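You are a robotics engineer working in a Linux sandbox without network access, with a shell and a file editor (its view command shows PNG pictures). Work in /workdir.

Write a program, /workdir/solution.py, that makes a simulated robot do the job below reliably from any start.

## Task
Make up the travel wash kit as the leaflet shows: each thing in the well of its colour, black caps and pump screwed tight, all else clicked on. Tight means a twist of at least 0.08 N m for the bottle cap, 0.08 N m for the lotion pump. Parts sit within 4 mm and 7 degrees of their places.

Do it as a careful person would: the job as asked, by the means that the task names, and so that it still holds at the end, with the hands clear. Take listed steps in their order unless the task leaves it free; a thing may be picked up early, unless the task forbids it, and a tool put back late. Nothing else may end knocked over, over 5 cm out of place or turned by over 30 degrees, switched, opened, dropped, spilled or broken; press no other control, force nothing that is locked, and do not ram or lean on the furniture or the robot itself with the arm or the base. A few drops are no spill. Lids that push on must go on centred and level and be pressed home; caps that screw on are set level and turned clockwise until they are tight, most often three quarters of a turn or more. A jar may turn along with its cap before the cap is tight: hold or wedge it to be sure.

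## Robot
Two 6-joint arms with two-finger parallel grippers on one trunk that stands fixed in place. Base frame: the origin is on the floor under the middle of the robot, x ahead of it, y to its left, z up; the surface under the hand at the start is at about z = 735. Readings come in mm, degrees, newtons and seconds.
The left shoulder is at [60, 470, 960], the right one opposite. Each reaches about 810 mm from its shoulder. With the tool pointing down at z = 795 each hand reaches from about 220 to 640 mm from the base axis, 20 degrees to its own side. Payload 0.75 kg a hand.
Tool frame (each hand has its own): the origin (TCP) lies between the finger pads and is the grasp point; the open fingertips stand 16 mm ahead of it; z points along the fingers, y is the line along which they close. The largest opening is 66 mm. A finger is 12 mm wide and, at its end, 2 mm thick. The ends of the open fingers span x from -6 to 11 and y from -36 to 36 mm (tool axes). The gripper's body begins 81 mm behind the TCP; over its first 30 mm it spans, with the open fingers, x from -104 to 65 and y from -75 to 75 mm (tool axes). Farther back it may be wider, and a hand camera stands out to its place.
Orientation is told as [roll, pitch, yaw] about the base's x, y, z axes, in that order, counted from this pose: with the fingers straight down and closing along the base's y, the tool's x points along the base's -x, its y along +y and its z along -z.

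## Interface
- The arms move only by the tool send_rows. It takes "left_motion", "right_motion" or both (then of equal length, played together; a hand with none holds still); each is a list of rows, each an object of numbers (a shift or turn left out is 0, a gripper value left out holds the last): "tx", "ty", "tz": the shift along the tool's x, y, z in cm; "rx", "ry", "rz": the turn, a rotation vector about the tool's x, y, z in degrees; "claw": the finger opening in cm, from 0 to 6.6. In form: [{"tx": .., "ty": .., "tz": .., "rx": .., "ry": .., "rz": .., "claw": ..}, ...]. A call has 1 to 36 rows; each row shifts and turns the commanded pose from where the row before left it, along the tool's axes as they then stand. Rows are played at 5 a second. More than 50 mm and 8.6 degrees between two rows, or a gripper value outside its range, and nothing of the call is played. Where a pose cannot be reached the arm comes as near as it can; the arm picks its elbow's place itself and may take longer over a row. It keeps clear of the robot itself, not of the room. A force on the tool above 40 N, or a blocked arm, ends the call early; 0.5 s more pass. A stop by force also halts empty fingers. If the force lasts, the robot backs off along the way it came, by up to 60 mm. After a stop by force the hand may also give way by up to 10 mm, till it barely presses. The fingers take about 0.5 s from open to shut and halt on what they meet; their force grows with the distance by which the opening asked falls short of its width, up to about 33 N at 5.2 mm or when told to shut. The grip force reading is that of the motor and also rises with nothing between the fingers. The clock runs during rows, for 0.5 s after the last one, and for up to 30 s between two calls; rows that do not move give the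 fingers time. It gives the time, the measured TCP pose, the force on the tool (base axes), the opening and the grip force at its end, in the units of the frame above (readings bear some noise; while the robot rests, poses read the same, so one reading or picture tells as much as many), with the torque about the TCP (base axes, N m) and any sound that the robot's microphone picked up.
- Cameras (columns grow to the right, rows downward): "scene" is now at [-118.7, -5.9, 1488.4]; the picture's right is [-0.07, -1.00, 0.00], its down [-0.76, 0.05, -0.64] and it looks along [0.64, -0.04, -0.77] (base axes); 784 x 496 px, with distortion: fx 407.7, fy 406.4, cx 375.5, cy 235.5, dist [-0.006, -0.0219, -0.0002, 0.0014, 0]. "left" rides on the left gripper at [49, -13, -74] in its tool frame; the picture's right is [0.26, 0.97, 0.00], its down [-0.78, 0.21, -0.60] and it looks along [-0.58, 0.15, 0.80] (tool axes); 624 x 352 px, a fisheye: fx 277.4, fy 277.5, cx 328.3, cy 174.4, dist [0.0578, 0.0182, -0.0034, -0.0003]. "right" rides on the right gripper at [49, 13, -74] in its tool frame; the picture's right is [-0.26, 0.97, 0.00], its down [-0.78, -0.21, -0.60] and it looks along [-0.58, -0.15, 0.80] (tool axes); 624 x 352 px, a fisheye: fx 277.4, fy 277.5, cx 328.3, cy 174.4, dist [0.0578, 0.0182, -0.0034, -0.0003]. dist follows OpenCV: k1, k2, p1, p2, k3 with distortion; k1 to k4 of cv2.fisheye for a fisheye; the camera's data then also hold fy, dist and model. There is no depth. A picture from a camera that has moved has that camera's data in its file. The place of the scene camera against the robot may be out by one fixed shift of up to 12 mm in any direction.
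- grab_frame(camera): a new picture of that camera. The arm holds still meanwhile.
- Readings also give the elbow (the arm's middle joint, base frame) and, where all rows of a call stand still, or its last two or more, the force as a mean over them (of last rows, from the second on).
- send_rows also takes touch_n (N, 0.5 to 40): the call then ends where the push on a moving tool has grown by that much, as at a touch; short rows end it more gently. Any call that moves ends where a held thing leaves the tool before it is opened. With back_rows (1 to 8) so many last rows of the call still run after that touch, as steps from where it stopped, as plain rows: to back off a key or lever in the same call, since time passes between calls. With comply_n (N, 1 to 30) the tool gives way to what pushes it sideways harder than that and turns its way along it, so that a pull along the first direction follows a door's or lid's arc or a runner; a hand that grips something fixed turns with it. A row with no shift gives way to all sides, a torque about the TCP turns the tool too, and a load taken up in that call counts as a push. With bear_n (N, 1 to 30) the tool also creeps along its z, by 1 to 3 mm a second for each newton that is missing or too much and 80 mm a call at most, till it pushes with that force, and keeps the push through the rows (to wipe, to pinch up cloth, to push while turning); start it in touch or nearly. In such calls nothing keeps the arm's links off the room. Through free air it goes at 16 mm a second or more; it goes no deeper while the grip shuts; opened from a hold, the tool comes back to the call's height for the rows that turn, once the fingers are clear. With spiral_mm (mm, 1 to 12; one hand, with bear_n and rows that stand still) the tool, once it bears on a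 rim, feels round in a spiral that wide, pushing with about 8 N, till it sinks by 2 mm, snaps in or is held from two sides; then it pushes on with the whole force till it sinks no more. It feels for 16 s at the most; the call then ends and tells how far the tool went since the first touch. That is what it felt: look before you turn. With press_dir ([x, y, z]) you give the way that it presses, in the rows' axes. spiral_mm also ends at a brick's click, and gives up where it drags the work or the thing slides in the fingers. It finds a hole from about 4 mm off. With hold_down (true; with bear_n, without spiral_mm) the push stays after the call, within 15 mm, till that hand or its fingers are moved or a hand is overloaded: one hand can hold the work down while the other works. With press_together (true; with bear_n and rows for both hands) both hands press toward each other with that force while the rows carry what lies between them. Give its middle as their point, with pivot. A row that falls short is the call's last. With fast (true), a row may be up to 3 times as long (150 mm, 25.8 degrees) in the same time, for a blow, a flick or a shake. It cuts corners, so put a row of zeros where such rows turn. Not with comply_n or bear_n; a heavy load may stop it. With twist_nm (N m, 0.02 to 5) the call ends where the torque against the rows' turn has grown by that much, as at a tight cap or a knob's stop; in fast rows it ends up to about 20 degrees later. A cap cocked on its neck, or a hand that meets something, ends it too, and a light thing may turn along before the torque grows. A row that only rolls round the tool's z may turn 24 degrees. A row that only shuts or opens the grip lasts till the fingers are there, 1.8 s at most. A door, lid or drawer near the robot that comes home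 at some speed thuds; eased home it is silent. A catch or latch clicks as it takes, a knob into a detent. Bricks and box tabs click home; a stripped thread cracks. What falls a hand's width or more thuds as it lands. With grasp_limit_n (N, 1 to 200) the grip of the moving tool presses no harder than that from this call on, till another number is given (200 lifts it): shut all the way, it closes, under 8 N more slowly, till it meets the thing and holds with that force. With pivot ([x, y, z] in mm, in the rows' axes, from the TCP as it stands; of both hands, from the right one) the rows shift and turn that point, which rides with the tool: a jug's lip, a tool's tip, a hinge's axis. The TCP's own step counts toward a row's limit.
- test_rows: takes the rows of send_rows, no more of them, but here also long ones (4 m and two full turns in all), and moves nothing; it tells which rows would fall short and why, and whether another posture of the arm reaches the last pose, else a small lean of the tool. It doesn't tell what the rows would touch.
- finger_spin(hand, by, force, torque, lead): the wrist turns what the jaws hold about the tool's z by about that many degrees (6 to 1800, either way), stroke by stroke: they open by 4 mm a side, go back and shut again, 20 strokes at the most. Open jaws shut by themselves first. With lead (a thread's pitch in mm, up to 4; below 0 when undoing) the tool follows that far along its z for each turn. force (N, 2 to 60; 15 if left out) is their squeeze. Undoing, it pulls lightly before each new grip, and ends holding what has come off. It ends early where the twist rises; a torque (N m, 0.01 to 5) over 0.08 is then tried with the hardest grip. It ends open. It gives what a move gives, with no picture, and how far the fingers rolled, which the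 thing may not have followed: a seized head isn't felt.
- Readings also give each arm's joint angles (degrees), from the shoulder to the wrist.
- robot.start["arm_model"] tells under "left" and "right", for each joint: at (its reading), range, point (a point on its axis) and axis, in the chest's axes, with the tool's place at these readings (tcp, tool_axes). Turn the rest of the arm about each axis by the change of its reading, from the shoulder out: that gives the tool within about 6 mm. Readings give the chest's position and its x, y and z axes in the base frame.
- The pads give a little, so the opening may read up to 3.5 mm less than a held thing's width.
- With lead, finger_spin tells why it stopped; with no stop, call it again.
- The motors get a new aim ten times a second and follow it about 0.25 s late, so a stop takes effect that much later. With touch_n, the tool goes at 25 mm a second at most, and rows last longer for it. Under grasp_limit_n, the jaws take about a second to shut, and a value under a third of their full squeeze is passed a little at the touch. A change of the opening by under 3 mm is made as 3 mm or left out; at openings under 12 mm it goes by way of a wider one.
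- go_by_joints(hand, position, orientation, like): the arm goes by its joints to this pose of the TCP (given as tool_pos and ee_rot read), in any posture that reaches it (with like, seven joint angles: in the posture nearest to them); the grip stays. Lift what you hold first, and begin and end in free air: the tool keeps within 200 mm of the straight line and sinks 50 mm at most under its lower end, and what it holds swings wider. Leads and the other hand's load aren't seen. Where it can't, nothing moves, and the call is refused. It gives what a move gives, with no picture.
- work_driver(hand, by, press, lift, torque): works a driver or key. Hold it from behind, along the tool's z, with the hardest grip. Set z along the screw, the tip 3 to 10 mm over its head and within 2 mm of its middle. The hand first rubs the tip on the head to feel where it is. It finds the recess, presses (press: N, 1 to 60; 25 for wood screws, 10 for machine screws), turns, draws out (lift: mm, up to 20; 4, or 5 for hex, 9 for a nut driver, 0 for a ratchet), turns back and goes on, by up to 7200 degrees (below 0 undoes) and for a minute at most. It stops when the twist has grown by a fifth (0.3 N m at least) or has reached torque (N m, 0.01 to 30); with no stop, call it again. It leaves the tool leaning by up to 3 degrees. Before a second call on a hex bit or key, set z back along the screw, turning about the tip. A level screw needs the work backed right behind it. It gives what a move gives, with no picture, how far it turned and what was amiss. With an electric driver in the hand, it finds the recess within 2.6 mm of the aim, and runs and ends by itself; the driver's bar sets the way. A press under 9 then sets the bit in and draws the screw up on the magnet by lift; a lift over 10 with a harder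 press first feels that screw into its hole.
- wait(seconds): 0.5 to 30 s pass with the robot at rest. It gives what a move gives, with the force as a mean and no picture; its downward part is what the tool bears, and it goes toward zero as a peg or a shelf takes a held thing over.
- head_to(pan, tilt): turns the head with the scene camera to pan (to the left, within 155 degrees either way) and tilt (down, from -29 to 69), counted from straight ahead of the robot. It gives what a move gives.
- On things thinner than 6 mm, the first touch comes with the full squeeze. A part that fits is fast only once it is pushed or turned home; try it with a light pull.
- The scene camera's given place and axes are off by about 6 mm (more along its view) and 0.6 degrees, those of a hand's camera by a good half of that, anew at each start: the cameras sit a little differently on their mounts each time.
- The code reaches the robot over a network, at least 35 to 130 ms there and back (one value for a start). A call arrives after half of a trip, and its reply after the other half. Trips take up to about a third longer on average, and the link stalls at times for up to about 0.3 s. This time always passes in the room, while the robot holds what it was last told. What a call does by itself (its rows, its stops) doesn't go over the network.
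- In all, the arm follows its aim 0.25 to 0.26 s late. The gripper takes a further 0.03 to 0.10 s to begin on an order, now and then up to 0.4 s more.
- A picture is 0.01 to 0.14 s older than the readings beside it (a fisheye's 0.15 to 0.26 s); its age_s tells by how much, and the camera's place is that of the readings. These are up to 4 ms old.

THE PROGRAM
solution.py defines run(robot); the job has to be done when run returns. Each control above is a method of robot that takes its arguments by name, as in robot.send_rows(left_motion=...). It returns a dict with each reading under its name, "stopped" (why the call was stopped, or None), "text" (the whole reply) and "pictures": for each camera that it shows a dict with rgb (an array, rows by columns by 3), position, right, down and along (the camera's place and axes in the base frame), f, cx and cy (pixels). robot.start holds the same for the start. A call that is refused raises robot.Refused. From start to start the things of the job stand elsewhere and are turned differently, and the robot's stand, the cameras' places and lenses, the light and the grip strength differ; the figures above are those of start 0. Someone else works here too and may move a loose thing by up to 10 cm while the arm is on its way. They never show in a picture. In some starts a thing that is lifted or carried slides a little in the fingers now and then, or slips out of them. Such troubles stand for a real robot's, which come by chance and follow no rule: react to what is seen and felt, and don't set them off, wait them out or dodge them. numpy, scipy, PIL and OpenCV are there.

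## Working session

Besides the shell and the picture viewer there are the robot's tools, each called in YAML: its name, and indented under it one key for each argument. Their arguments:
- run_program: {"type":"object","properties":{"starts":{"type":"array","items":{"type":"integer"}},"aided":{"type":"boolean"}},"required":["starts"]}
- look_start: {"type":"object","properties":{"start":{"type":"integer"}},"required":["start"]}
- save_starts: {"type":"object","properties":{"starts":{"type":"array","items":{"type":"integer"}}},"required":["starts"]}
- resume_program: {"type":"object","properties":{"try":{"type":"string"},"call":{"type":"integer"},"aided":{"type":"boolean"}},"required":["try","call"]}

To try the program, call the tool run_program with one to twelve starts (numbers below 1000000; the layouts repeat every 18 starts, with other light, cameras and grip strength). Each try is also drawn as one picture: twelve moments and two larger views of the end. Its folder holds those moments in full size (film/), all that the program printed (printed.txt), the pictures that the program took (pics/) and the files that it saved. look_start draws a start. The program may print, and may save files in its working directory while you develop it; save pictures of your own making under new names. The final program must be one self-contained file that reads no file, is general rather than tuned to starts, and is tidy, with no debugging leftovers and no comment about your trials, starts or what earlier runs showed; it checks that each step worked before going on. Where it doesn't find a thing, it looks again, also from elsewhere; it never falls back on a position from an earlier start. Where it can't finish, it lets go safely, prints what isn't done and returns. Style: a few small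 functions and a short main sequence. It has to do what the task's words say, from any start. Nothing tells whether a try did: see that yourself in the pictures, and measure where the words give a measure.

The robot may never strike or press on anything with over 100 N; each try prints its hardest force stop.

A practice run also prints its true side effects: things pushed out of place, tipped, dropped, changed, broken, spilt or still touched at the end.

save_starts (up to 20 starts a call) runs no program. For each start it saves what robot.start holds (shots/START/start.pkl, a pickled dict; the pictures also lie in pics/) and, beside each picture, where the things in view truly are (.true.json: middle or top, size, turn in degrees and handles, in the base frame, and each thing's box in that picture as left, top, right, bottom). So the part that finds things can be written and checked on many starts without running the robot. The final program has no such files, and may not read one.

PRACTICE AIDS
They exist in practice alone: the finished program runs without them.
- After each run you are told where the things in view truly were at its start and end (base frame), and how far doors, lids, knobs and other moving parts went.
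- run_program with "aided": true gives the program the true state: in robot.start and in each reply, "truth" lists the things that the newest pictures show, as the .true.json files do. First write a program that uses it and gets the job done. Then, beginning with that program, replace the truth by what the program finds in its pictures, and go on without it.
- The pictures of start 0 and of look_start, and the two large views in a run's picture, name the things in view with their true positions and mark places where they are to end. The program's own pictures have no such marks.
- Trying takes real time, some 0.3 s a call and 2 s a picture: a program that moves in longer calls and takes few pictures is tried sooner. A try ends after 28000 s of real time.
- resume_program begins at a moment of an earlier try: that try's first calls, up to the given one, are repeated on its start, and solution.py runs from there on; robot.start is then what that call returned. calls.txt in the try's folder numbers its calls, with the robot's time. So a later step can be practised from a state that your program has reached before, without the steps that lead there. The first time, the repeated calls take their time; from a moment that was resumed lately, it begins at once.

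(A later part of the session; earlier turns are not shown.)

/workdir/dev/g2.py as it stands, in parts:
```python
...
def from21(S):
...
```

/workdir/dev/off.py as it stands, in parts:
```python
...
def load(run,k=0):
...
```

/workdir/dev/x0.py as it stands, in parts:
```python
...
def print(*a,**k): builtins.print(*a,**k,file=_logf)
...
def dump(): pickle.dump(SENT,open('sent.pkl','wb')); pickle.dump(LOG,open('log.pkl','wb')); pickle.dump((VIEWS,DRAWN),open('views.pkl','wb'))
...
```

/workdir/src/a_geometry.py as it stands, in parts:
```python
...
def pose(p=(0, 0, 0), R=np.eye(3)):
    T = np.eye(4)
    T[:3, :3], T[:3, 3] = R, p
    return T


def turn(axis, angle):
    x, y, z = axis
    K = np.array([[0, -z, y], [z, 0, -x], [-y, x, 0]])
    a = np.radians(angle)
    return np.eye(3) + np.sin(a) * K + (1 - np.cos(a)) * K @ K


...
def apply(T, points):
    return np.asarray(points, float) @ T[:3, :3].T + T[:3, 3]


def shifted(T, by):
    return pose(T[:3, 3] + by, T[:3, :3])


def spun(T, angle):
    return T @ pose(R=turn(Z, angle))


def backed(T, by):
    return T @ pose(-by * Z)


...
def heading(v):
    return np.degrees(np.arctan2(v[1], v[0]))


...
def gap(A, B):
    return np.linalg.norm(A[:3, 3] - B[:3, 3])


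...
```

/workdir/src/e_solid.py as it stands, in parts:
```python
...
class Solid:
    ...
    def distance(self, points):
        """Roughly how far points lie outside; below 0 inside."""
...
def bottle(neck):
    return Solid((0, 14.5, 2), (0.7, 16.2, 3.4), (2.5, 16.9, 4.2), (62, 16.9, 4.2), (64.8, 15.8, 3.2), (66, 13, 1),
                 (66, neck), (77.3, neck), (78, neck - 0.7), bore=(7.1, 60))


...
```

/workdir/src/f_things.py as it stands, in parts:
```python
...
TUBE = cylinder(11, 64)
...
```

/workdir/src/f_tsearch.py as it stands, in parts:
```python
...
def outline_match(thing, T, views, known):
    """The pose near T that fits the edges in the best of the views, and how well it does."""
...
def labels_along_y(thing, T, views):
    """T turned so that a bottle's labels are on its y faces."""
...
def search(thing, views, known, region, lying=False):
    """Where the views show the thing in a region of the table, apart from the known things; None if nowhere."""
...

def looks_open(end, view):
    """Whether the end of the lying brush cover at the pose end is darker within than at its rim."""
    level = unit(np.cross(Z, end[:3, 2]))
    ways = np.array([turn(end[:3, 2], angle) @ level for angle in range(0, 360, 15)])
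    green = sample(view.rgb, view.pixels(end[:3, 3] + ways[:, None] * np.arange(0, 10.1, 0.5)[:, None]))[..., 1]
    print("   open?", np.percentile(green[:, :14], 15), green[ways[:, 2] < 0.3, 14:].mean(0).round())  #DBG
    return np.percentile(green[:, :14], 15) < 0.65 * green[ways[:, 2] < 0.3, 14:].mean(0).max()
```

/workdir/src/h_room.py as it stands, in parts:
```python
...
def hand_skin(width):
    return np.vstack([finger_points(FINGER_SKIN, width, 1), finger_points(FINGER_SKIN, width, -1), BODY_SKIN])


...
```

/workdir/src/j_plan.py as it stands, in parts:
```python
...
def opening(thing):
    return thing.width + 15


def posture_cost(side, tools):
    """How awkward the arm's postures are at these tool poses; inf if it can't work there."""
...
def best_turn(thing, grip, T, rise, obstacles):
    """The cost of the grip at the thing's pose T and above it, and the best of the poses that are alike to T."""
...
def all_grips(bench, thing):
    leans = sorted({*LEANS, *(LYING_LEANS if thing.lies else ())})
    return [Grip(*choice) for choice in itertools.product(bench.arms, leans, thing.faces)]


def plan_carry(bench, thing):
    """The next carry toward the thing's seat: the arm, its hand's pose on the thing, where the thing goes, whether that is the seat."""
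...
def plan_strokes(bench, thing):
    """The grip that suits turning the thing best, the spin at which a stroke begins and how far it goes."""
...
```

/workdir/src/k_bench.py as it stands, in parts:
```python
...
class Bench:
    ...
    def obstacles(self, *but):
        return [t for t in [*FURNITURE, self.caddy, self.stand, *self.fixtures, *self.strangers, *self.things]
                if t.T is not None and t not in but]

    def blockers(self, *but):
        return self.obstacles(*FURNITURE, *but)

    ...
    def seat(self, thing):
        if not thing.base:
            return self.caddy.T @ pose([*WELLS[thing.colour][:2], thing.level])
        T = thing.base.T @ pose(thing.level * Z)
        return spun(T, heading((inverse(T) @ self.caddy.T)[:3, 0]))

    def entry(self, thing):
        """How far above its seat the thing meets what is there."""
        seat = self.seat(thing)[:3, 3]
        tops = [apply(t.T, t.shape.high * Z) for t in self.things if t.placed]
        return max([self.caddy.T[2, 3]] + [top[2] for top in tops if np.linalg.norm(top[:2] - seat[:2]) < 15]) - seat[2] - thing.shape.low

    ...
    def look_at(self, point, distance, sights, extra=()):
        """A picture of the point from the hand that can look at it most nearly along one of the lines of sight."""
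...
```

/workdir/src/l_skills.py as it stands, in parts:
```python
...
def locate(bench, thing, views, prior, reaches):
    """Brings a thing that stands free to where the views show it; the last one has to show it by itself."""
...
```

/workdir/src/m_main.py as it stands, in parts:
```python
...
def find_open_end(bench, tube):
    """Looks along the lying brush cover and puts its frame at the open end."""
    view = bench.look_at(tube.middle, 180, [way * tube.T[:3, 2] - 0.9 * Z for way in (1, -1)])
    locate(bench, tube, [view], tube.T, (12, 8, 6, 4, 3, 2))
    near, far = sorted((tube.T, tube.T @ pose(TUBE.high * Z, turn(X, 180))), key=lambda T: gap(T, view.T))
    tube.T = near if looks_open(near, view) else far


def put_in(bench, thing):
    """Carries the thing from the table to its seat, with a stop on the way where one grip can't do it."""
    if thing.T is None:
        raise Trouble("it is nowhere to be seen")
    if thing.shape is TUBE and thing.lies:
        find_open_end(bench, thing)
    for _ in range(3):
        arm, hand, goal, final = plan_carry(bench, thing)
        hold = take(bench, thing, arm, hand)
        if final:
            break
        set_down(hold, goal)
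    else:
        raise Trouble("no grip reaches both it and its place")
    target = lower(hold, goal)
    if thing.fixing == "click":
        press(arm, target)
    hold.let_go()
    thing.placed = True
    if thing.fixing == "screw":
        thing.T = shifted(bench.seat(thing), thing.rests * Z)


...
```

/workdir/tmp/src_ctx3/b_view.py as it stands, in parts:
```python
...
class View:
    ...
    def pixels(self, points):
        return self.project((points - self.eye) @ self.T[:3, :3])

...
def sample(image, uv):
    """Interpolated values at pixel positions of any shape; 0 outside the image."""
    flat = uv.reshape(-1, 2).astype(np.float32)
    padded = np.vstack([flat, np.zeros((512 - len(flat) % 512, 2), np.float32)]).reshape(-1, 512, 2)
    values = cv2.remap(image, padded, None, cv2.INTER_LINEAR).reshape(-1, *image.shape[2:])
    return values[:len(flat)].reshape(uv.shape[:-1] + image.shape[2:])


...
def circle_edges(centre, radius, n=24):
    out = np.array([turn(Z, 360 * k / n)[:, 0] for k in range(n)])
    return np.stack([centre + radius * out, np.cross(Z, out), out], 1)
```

View /workdir/tmp/m.png

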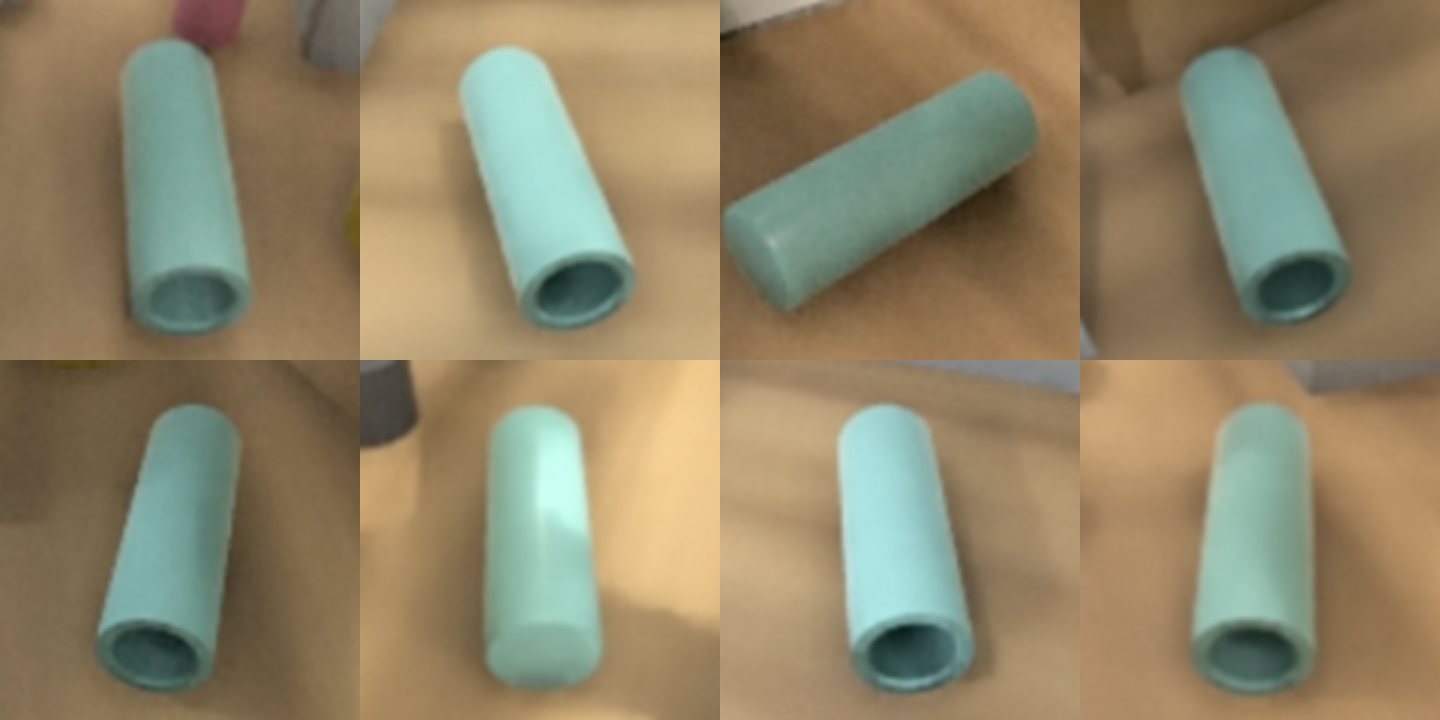

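```bash
cd /workdir && cat > /tmp/t.py <<'E'
import sys; sys.path.insert(0,'/workdir/dev')
from off import *
for S in (27,29,30,31,32,33,34,35):
    b=load(f'022_start{S}','end'); view=b.views[18]; tube=b.things[-1]
    end, far = sorted((tube.T, tube.T @ pose(TUBE.high * Z, turn(X, 180))), key=lambda T: gap(T, view.T))
    ways=np.array([end[:3,:3]@turn(Z,a)[:,0] for a in range(0,360,15)])
    green = sample(view.rgb, view.pixels(end[:3, 3] + ways[:, None] * np.arange(3, 10.1, 0.5)[:, None]))[..., 1]
    r=green[:,:10].min(1)/green[:,11:].max(1)
    r2=green[:,:10].min(1)/np.minimum(green[:,11:].max(1),green.max(1))
    print(S,np.percentile(r,[10,25,50,75]).round(2), green.mean(0).round())
E
python3 /tmp/t.py
```

```text
27 [0.47 0.55 0.7  0.79] [71. 70. 69. 68. 66. 65. 64. 64. 65. 68. 74. 79. 83. 85. 86.]
29 [0.28 0.37 0.45 0.56] [50. 50. 50. 50. 50. 50. 52. 55. 60. 66. 72. 80. 86. 90. 93.]
30 [0.98 1.   1.02 1.03] [120. 120. 118. 117. 116. 115. 114. 112. 111. 110. 109. 107. 106. 105. 103.]
31 [0.34 0.39 0.45 0.51] [36. 36. 35. 35. 34. 35. 37. 40. 44. 50. 56. 61. 63. 65. 66.]
32 [0.35 0.42 0.57 0.76] [47. 46. 45. 44. 43. 42. 43. 43. 44. 47. 51. 56. 60. 63. 66.]
33 [0.87 0.9  1.   1.02] [137. 136. 135. 135. 134. 133. 132. 131. 131. 131. 131. 131. 131. 131. 129.]
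34 [0.16 0.28 0.42 0.46] [ 45.  45.  46.  46.  47.  48.  50.  54.  61.  71.  82.  92.  99. 100. 101.]
35 [0.28 0.4  0.59 0.68] [58. 57. 55. 53. 52. 52. 52. 54. 57. 62. 67. 73. 77. 80. 83.]
```

```bash
cd /workdir && python3 - <<'E'
p='src/f_tsearch.py'; s=open(p).read()
s=s[:s.index('def looks_open')]+'''def looks_open(end, view):
    """Whether the end of the lying brush cover at the pose end is darker within than at its rim."""
    spokes = circle_edges(0 * X, 1)[:, :1] * np.arange(3, 10.1, 0.5)[:, None]
    green = sample(view.rgb, view.pixels(apply(end, spokes)))[..., 1]
    print("   open?", np.percentile(green[:, :10].min(1) / green[:, 11:].max(1), [25, 50]))  #DBG
    return np.percentile(green[:, :10].min(1) / green[:, 11:].max(1), 25) < 0.75
'''
open(p,'w').write(s)
p='src/m_main.py'; s=open(p).read()
s=s.replace('''def put_in(bench, thing):''','''def find_labels(bench, bottle):
    """Looks at a bottle from close by to see how it is turned and which faces bear its labels."""
    view = bench.look_at(bottle.middle, 190, [bottle.T[:3, :3] @ turn(Z, yaw) @ [1, 0.3, -1.1] for yaw in range(0, 360, 90)])
    bottle.T = outline_match(bottle, bottle.T, [view], bench.blockers(bottle))[0]
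    locate(bench, bottle, [view], bottle.T, (4, 3, 2))
    bottle.T = labels_along_y(bottle, bottle.T, [view])


def put_in(bench, thing):''')
s=s.replace('''        find_open_end(bench, thing)
    for''','''        find_open_end(bench, thing)
    if thing.square:
        find_labels(bench, thing)
    for''')
open(p,'w').write(s)
E
cat > dev/g3.py <<'E'
# offline planning of the whole job
import sys,re,io,contextlib; sys.path.insert(0,'/workdir/dev')
argv=sys.argv; sys.argv=['','h']; exec(open('/workdir/dev/g2.py').read()); 
for S in argv[1:]:
    b=from21(int(S)) if int(S)<27 else load(f'022_start{S}')
    f=f'/workdir/tmp/found{S}.pkl'
    try: Ts=pickle.load(open(f,'rb'))
    except Exception:
        for t in b.things+b.strangers+[b.stand]: t.T=None
        with contextlib.redirect_stdout(io.StringIO()): b.search(b.things+b.strangers,b.views[12:18])
        Ts=[t.T for t in b.things+b.strangers+[b.stand]]; pickle.dump(Ts,open(f,'wb'))
    for t,T in zip(b.things+b.strangers+[b.stand],Ts): t.T=T
    out=[]; t0=time.time()
    for th in b.things:
        buf=io.StringIO()
        with contextlib.redirect_stdout(buf):
            try:
                for k in range(3):
                    arm,hand,goal,final=plan_carry(b,th); th.T=goal
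                    if final: break
                th.placed=True
                if th.fixing=='screw': plan_strokes(b,th)
            except Trouble as e: print('  plan',th.name,'FAIL',e); th.T=b.seat(th); th.placed=True
        L=buf.getvalue().strip().split('\n'); w=th.name.split()[-1]
        out.append(w+':'+'>'.join('FAIL' if 'FAIL' in l else (lambda m:f'{m[2][0]}{m[3]}({m[1]})')(re.search(r' ([\d.]+) (left|right) (-?\d+)',l)) if 'plan' in l else (lambda m:f'S{m[1][0]}{m[2]}/{m[3]}')(re.search(r'(left|right) (\d+) \(.*, (\d+)',l)) for l in L))
    print(S,*out,'t',round(time.time()-t0),flush=True)
E
(python3 dev/g3.py 18 19 20 21 22 23 24 25 26 > tmp/a.txt 2>&1 &) ; timeout 560 python3 dev/g3.py 27 28 29 30 31 32 33 34 35; sleep 10; cat tmp/a.txt
```

```text
27 bottle:l36(4.2) bottle:l0(2.6)>r10(0.5) bottle:r0(0.5) nozzle:r20(3.4) nozzle:r20(2.8) pump:r-40(5.6)>Sr0/96 cap:l28(3.7)>Sr20/96 cap:l44(4.8)>Sr10/96 cover:r0(1.0) pot:r10(3.3) pot:l20(4.6) handle:l36(2.4) balm:r10(0.5) lid:l10(3.7) lid:l28(5.2) head:r0(4.1) cover:r60(7.6) t 83
28 bottle:l20(1.5) bottle:l44(4.8) bottle:l0(4.0)>r28(1.7) nozzle:l20(3.2) nozzle:l28(5.0) pump:r70(9.0)>Sr28/96 cap:l20(2.1)>Sl20/96 cap:l36(4.0)>Sl36/90 cover:r20(2.3) pot:r36(6.3) pot:l20(3.5) handle:r20(0.6) balm:l36(3.8) lid:l10(3.4) lid:l10(4.2) head:r20(4.8) cover:r-60(11.6) t 127
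29 bottle:l44(4.6) bottle:l20(4.6)>r28(2.1) bottle:l0(3.1)>r20(0.9) nozzle:l36(4.6) nozzle:r20(3.7) pump:r60(6.8)>Sr20/96 cap:l44(3.9)>Sl36/84 cap:r28(2.6)>Sr28/96 cover:r20(2.1) pot:l20(3.7) pot:r20(3.7) handle:r10(0.4) balm:r28(1.5) lid:l20(4.4) lid:l28(5.3) head:r10(4.2) cover:r80(8.4) t 77
30 bottle:l36(2.2) bottle:l0(5.1)>r36(3.0) bottle:l0(3.2)>r20(1.1) nozzle:l28(4.4) nozzle:l36(4.9) pump:r70(7.4)>Sr20/96 cap:l28(3.0)>Sl28/96 cap:l36(4.4)>Sr36/96 cover:r20(1.6) pot:l10(3.1) pot:r20(3.6) handle:l36(2.3) balm:r10(0.4) lid:l10(3.3) lid:l20(3.7) head:r10(4.3) cover:FAIL t 133
31 bottle:l0(3.3)>r28(1.3) bottle:r28(1.5) bottle:l0(2.4)>r0(0.4) nozzle:r20(3.5) nozzle:r36(4.8) pump:r-40(5.9)>Sr10/96 cap:l44(4.1)>Sr20/96 cap:l0(4.8)>r10(1.7)>Sr10/96 cover:r10(1.2) pot:l28(4.4) pot:r10(3.1) handle:r0(0.4) balm:r10(0.4) lid:r10(3.3) lid:l36(6.8) head:r0(4.1) cover:r-40(6.0) t 33
18 bottle:l44(3.5) bottle:l0(2.9)>r20(0.8) bottle:r0(0.4) nozzle:r28(3.3) nozzle:r28(3.9) pump:r50(6.2)>Sr10/96 cap:l28(3.3)>Sr28/96 cap:l44(4.8)>Sr10/96 cover:r10(1.1) pot:r10(3.9) pot:r10(3.2) handle:r0(0.3) balm:r10(0.4) lid:l20(3.7) lid:l20(5.3) head:r0(4.1) cover:r80(10.4) t 79
19 bottle:l36(3.3) bottle:r36(2.8) bottle:r44(4.2) nozzle:l28(4.3) nozzle:l44(5.7) pump:r-50(9.0)>Sr20/96 cap:l28(3.0)>Sl36/96 cap:l44(4.7)>Sr28/96 cover:r20(1.9) pot:r28(5.4) pot:l28(4.3) handle:r10(0.6) balm:r10(0.4) lid:l10(4.1) lid:l20(5.1) head:r10(4.2) cover:FAIL t 117
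20 bottle:l36(3.4) bottle:r52(6.0) bottle:l0(2.6)>r10(0.4) nozzle:l28(4.9) nozzle:r20(4.0) pump:r-50(5.5)>Sr0/96 cap:r28(2.4)>Sr20/96 cap:r10(1.6)>Sr10/96 cover:r0(1.0) pot:r10(3.2) pot:l28(5.4) handle:r0(0.2) balm:r10(0.7) lid:r10(3.3) lid:l28(4.6) head:r0(4.1) cover:r70(7.6) t 72
21 bottle:l28(2.7) bottle:r44(3.7) bottle:FAIL nozzle:l28(4.3) nozzle:l44(5.1) pump:FAIL cap:l28(2.5)>Sl28/96 cap:r28(3.3)>Sr28/96 cover:r28(1.8) pot:l10(3.2) pot:l20(3.7) handle:r10(0.6) balm:r10(0.4) lid:l10(3.8) lid:l20(4.9) head:r10(4.2) cover:r-60(8.3) t 112
```

```bash
cd /workdir; pgrep -af g3.py; cat tmp/a.txt | cut -c1-420; ls tmp/found*
```

```text
18 bottle:l44(3.5) bottle:l0(2.9)>r20(0.8) bottle:r0(0.4) nozzle:r28(3.3) nozzle:r28(3.9) pump:r50(6.2)>Sr10/96 cap:l28(3.3)>Sr28/96 cap:l44(4.8)>Sr10/96 cover:r10(1.1) pot:r10(3.9) pot:r10(3.2) handle:r0(0.3) balm:r10(0.4) lid:l20(3.7) lid:l20(5.3) head:r0(4.1) cover:r80(10.4) t 79
19 bottle:l36(3.3) bottle:r36(2.8) bottle:r44(4.2) nozzle:l28(4.3) nozzle:l44(5.7) pump:r-50(9.0)>Sr20/96 cap:l28(3.0)>Sl36/96 cap:l44(4.7)>Sr28/96 cover:r20(1.9) pot:r28(5.4) pot:l28(4.3) handle:r10(0.6) balm:r10(0.4) lid:l10(4.1) lid:l20(5.1) head:r10(4.2) cover:FAIL t 117
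20 bottle:l36(3.4) bottle:r52(6.0) bottle:l0(2.6)>r10(0.4) nozzle:l28(4.9) nozzle:r20(4.0) pump:r-50(5.5)>Sr0/96 cap:r28(2.4)>Sr20/96 cap:r10(1.6)>Sr10/96 cover:r0(1.0) pot:r10(3.2) pot:l28(5.4) handle:r0(0.2) balm:r10(0.7) lid:r10(3.3) lid:l28(4.6) head:r0(4.1) cover:r70(7.6) t 72
21 bottle:l28(2.7) bottle:r44(3.7) bottle:FAIL nozzle:l28(4.3) nozzle:l44(5.1) pump:FAIL cap:l28(2.5)>Sl28/96 cap:r28(3.3)>Sr28/96 cover:r28(1.8) pot:l10(3.2) pot:l20(3.7) handle:r10(0.6) balm:r10(0.4) lid:l10(3.8) lid:l20(4.9) head:r10(4.2) cover:r-60(8.3) t 112
22 bottle:l28(1.8) bottle:l52(4.8) bottle:l0(3.8)>r28(1.6) nozzle:l20(3.3) nozzle:r36(4.0) pump:r60(7.2)>Sr20/96 cap:l20(2.3)>Sl20/96 cap:l36(4.0)>Sl36/90 cover:r20(2.2) pot:r0(5.5)>l10(3.3) pot:l20(3.9) handle:r20(0.7) balm:r10(0.5) lid:l10(4.0) lid:l20(3.6) head:r20(4.7) cover:r-60(8.3) t 113
23 bottle:l20(1.0) bottle:l28(2.5) bottle:l52(6.4) nozzle:l10(2.8) nozzle:l20(4.0) pump:r70(14.6)>Sr28/96 cap:l28(2.4)>Sl10/96 cap:l28(2.3)>Sl28/96 cover:r28(2.3) pot:l28(4.9) pot:r36(5.8) handle:l20(0.6) balm:r10(0.8) lid:l0(3.2) lid:l10(3.6) head:r20(5.1) cover:r50(5.9) t 73
24 bottle:l28(1.7) bottle:l36(3.9) bottle:r44(4.6) nozzle:l20(3.2) nozzle:l44(5.0) pump:r70(7.6)>Sr20/96 cap:l20(2.3)>Sl28/96 cap:l28(3.5)>Sl36/90 cover:r20(2.4) pot:l10(3.1) pot:r28(4.9) handle:r20(1.0) balm:r10(0.4) lid:l10(3.4) lid:l10(4.1) head:r20(4.7) cover:r70(9.8) t 124
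25 bottle:l28(1.8) bottle:l44(4.9) bottle:l10(3.1)>r20(0.9) nozzle:l20(3.3) nozzle:l28(4.2) pump:FAIL cap:l20(2.0)>Sl20/96 cap:r28(2.5)>Sr28/96 cover:FAIL pot:r28(5.6) pot:l20(3.6) handle:r10(0.6) balm:r28(1.3) lid:l28(5.8) lid:l36(5.6) head:r10(4.2) cover:r-60(7.6) t 130
26 bottle:l44(4.3) bottle:l10(4.4)>r36(2.0) bottle:r10(0.6) nozzle:l36(4.8) nozzle:l52(6.5) pump:FAIL cap:r36(3.0)>Sr28/96 cap:r20(2.0)>Sr20/96 cover:r10(1.1) pot:r20(3.5) pot:r10(3.3) handle:r0(0.2) balm:r10(0.6) lid:l20(4.0) lid:r10(4.7) head:r0(4.1) cover:r70(7.4) t 78
tmp/found18.pkl
tmp/found19.pkl
tmp/found20.pkl
tmp/found21.pkl
tmp/found22.pkl
tmp/found23.pkl
tmp/found24.pkl
tmp/found25.pkl
tmp/found26.pkl
tmp/found27.pkl
tmp/found28.pkl
tmp/found29.pkl
tmp/found30.pkl
tmp/found31.pkl
tmp/found32.pkl
```

```bash
cd /workdir && cat > dev/g4.py <<'E'
# why a plan fails: g4.py S index
import sys,re,io,contextlib; sys.path.insert(0,'/workdir/dev')
argv=sys.argv; sys.argv=['','h']; exec(open('/workdir/dev/g2.py').read())
def bench_at(S,k):
    b=from21(int(S)) if int(S)<27 else load(f'022_start{S}')
    f=f'/workdir/tmp/found{S}.pkl'
    try: Ts=pickle.load(open(f,'rb'))
    except Exception:
        for t in b.things+b.strangers+[b.stand]: t.T=None
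        with contextlib.redirect_stdout(io.StringIO()): b.search(b.things+b.strangers,b.views[12:18])
        Ts=[t.T for t in b.things+b.strangers+[b.stand]]; pickle.dump(Ts,open(f,'wb'))
    for t,T in zip(b.things+b.strangers+[b.stand],Ts): t.T=T
    for t in b.things[:k]: t.T=b.seat(t); t.placed=True
    return b
def explain(b,th):
    obs=b.obstacles(th); grips=all_grips(b,th)
    print(th.name,'at',th.middle,'axis',th.T[:3,2],'caddy',b.caddy.T[:3,3],round(heading(b.caddy.T[:3,0])))
    for tag,T,rise in (('take',th.T,50),('put',b.seat(th),b.entry(th)+30)):
        out=[]
        for g in grips:
            c,_=best_turn(th,g,T,rise,obs)
            if c<np.inf: out.append(f'{g.arm.side[0]}{g.lean}/{g.face}:{c:.1f}')
            else:
                opts=[]
                for a in th.alike:
                    tool=spun(T,a)@g.hand(th); tools=[tool,shifted(tool,rise*Z),backed(tool,30),backed(tool,60)]
                    if posture_cost(g.arm.side,tools)<np.inf:
                        r,n=min((min(o.distance(apply(t,hand_skin(opening(th)))+6*Z).min() for t in tools),o.name) for o in obs); opts.append((r,n))
                if opts: out.append(f'[{g.arm.side[0]}{g.lean}/{g.face} {max(opts)[1][:10]} {max(opts)[0]:.0f}]')
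        print('  ',tag,*out)
if __name__=='__main__':
    for a in argv[1:]:
        S,k=map(int,a.split(':')); b=bench_at(S,k); print('==',S); explain(b,b.things[k])
E
python3 dev/g4.py 21:2 21:5 25:5 25:8 26:5 19:16 30:16 23:5
```

```text
== 21
lotion bottle at [743.13 270.3  771.34] axis [-0.01  0.01  1.  ] caddy [500.2  -28.63 767.  ] -91
   take
   put r10/0:2.6 r10/90:2.1 r20/0:0.6 r20/90:0.6 r28/0:0.5 r28/90:0.8 r36/0:0.7 r36/90:1.1 r44/0:1.1 r44/90:1.4 r52/0:4.7 r52/90:4.6
== 21
lotion pump at [ 482.69 -242.6   748.3 ] axis [-0.28  0.96 -0.01] caddy [500.2  -28.63 767.  ] -91
   take [r-60/0 lip balm -9] [r-50/0 lip balm -8] [r-40/0 caddy -11] [r28/0 table -45] [r36/0 table -26] [r40/0 stand -16] [r44/0 caddy -15] [r50/0 stand -9] [r52/0 lip balm -7] [r60/0 lip balm -8] [r70/0 lip balm -8] [r80/0 lip balm -5]
   put [l-60/0 shampoo bo -1] l-50/0:4.8 l50/0:2.9 l52/0:3.2 l60/0:2.9 [l70/0 toothbrush -2] [l80/0 conditione -5] r-60/0:2.9 r-50/0:2.5 r-40/0:2.1 r10/0:3.6 r20/0:1.4 r28/0:1.3 r36/0:1.6 r40/0:1.8 r44/0:2.2 r50/0:2.3 r52/0:2.4 r60/0:2.5 r70/0:1.4 r80/0:5.5
== 25
lotion pump at [ 506.86 -170.2   748.97] axis [ 0.99  0.16 -0.01] caddy [485.87 -14.29 767.  ] -90
   take [r80/0 leaflet -6]
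   put l-60/0:2.6 l-50/0:2.7 l-40/0:4.7 l40/0:4.4 l44/0:2.4 l50/0:2.0 l52/0:2.1 l60/0:2.7 l70/0:2.8 l80/0:5.9 r-60/0:2.2 r-50/0:2.1 r-40/0:2.0 r10/0:3.3 r20/0:1.4 r28/0:1.3 r36/0:1.6 r40/0:1.8 r44/0:2.2 r50/0:2.3 r52/0:2.4 r60/0:2.5 r70/0:1.3 r80/0:1.7
== 25
pump cover at [ 633.58 -259.82  746.5 ] axis [-0.  0.  1.] caddy [485.87 -14.29 767.  ] -90
   take [r10/0 leaflet -7] [r20/0 toothbrush 0] [r28/0 toothbrush 2] [r36/0 toothbrush 1] [r44/0 stand -3] [r52/0 stand -3]
   put l44/0:1.4 l52/0:1.1 r10/0:2.0 r20/0:0.5 r28/0:0.5 r36/0:0.6 r44/0:1.1 r52/0:1.4
== 26
lotion pump at [ 478.6  -365.02  750.01] axis [ 0.4   0.92 -0.03] caddy [500.57 -91.01 767.  ] -86
   take [r-60/0 table -3] [r-50/0 table -5] [r-40/0 stand -14] [r40/0 table -23] [r44/0 caddy -16] [r50/0 caddy -12] [r52/0 caddy -9] [r60/0 stand -3] [r70/0 table 0] [r80/0 stand 2]
   put r-60/0:2.4 r-50/0:2.1 r-40/0:1.9 r0/0:4.4 r10/0:1.4 r20/0:1.4 r28/0:1.3 r36/0:1.8 r40/0:2.0 r44/0:2.2 r50/0:2.4 r52/0:2.4 r60/0:2.4 r70/0:1.3 r80/0:5.5
== 19
brush cover at [ 455.02 -196.63  745.14] axis [ 0.66  0.75 -0.01] caddy [512.31 -36.87 767.  ] -89
   take [r70/0 lotion bot -4] [r80/0 toothbrush -3]
   put l-60/0:1.9 l-50/0:2.0 l-40/0:2.7 l36/0:2.5 l40/0:1.5 l44/0:1.3 l50/0:1.6 l52/0:1.6 l60/0:2.1 l70/0:2.1 l80/0:1.3 r-60/0:1.6 r-50/0:1.5 r-40/0:1.4 r10/0:2.1 r20/0:0.9 r28/0:1.0 r36/0:1.1 r40/0:1.3 r44/0:1.4 r50/0:1.7 r52/0:1.8 r60/0:2.1 r70/0:1.3 r80/0:1.2
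== 30
brush cover at [ 677.52 -293.29  745.29] axis [ 0.99  0.14 -0.01] caddy [504.76 -23.75 767.  ] -89
   take
   put l-60/0:1.7 l-50/0:1.8 l-40/0:2.2 l28/0:5.5 l36/0:1.5 l40/0:1.3 l44/0:1.4 l50/0:1.6 l52/0:1.7 l60/0:1.8 l70/0:2.1 l80/0:1.3 r-60/0:1.6 r-50/0:1.4 r-40/0:1.4 r10/0:2.5 r20/0:0.9 r28/0:1.0 r36/0:1.1 r40/0:1.2 r44/0:1.4 r50/0:1.7 r52/0:1.8 r60/0:2.1 r70/0:1.3 r80/0:1.2
== 23
lotion pump at [ 660.79 -256.55  749.15] axis [-0.58  0.81 -0.02] caddy [498.44  44.02 767.  ] -90
   take [r-60/0 leaflet 1] [r-50/0 leaflet -6] [r-40/0 stand -20] [r40/0 table -25] [r44/0 stand -17] [r50/0 leaflet -12] [r52/0 leaflet -11] [r60/0 leaflet -6] r70/0:8.1 r80/0:5.6
   put l-60/0:2.4 l-50/0:2.3 l-40/0:2.5 l28/0:6.5 l36/0:1.8 l40/0:1.4 l44/0:1.7 l50/0:2.2 l52/0:2.3 l60/0:2.7 l70/0:2.4 l80/0:5.7 r-60/0:2.3 r-50/0:2.2 r-40/0:2.2 r20/0:5.9 r28/0:1.6 r36/0:1.4 r40/0:1.6 r44/0:1.9 r50/0:2.2 r52/0:2.3 r60/0:2.6 r70/0:1.7 r80/0:5.5
```

```bash
cd /workdir && cp -r src tmp/src_ctx4 && grep -n "backward(\|clearance(\|posture_cost\|room_cost\|within_reach\|hand_skin" src/*.py dev/x0.py | cut -c1-170
```

```text
src/a_geometry.py:121:def backward(side, T, near=np.zeros(6)):
src/f_tsearch.py:54:        if clearance(apply(T, thing.shape.hull()), known) > -8:
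src/g_arm.py:35:        exact = backward(self.side, self.read_pose, angles)
src/g_arm.py:81:        like = backward(self.side, self.aim, self.read)
src/g_arm.py:115:            path.append(backward(self.side, between(start, target, share), path[-1]))
src/g_arm.py:125:        q = backward(self.side, target, self.q)
src/g_arm.py:126:        if not within_reach(q):
src/g_arm.py:128:        rate = q - backward(self.side, shifted(target, -unit(along)), q)
src/h_room.py:18:def hand_skin(width):
src/h_room.py:22:def clearance(points, obstacles):
src/h_room.py:28:def within_reach(q):
src/h_room.py:44:    skin = np.vstack([hand_skin(max(arm.width, width or 0)), load])
src/h_room.py:47:        return clearance(apply(forward(arm.side, q), skin), obstacles)
src/h_room.py:82:        q = backward(arm.side, T)
src/h_room.py:83:        if within_reach(q) and q[4] > 20 and clearance(apply(T, hand_skin(66)), obstacles) > 38:
src/j_plan.py:24:def posture_cost(side, tools):
src/j_plan.py:28:        q = backward(side, tool, q)
src/j_plan.py:29:        if not within_reach(q) or abs(q[4]) < 11:
src/j_plan.py:35:def room_cost(tools, width, obstacles):
src/j_plan.py:36:    skin = hand_skin(width)
src/j_plan.py:37:    room = min(clearance(apply(tool, skin) + 6 * Z, obstacles) for tool in tools)
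src/j_plan.py:47:        options.append((posture_cost(grip.arm.side, tools), angle, tools))
src/j_plan.py:51:            best = min(best, (cost + room_cost(tools, opening(thing), obstacles), spun(T, angle)), key=lambda b: b[0])
src/j_plan.py:120:            cost = posture_cost(grip.arm.side, [tool, backed(tool, 45)])
src/j_plan.py:121:            cost += room_cost([tool, backed(tool, 45)], opening(thing), obstacles) if cost < 5 else 0
src/j_plan.py:122:            q = backward(grip.arm.side, tool)
src/k_bench.py:55:                    + 0.05 * posture_cost(arm.side, [forward(arm.side, q)]), arm, q)
src/l_skills.py:6:    costs = [posture_cost(arm.side, [T]) + room_cost([T], 66, obstacles) + 0.5 * k for k, T in enumerate(poses)]
src/l_skills.py:7:    return backward(arm.side, poses[np.argmin(np.minimum(costs, [np.inf] * 6 + [99]))])
src/l_skills.py:85:        travel(self.arm, backward(self.arm.side, tool), self.bench.obstacles(self.thing), load)
src/l_skills.py:178:        path.append(backward(arm.side, shifted(spun(T, angle), -depth * Z) @ hand, path[-1]))
src/l_skills.py:179:    if not all(map(within_reach, path[1:])):
dev/x0.py:9:    aimq=backward(s,arm.aim,arm.read)
dev/x0.py:51:    r=_send(self,rows,**o); SENT.append((self.side,'send',self.read.copy(),backward(self.side,self.aim,self.read),self.way.copy(),self.push.copy(),self.width
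dev/x0.py:55:    _anchor(self); SENT.append((self.side,'anchor',self.read.copy(),backward(self.side,self.aim,self.read),self.way.copy(),self.push.copy(),self.width,0))
```

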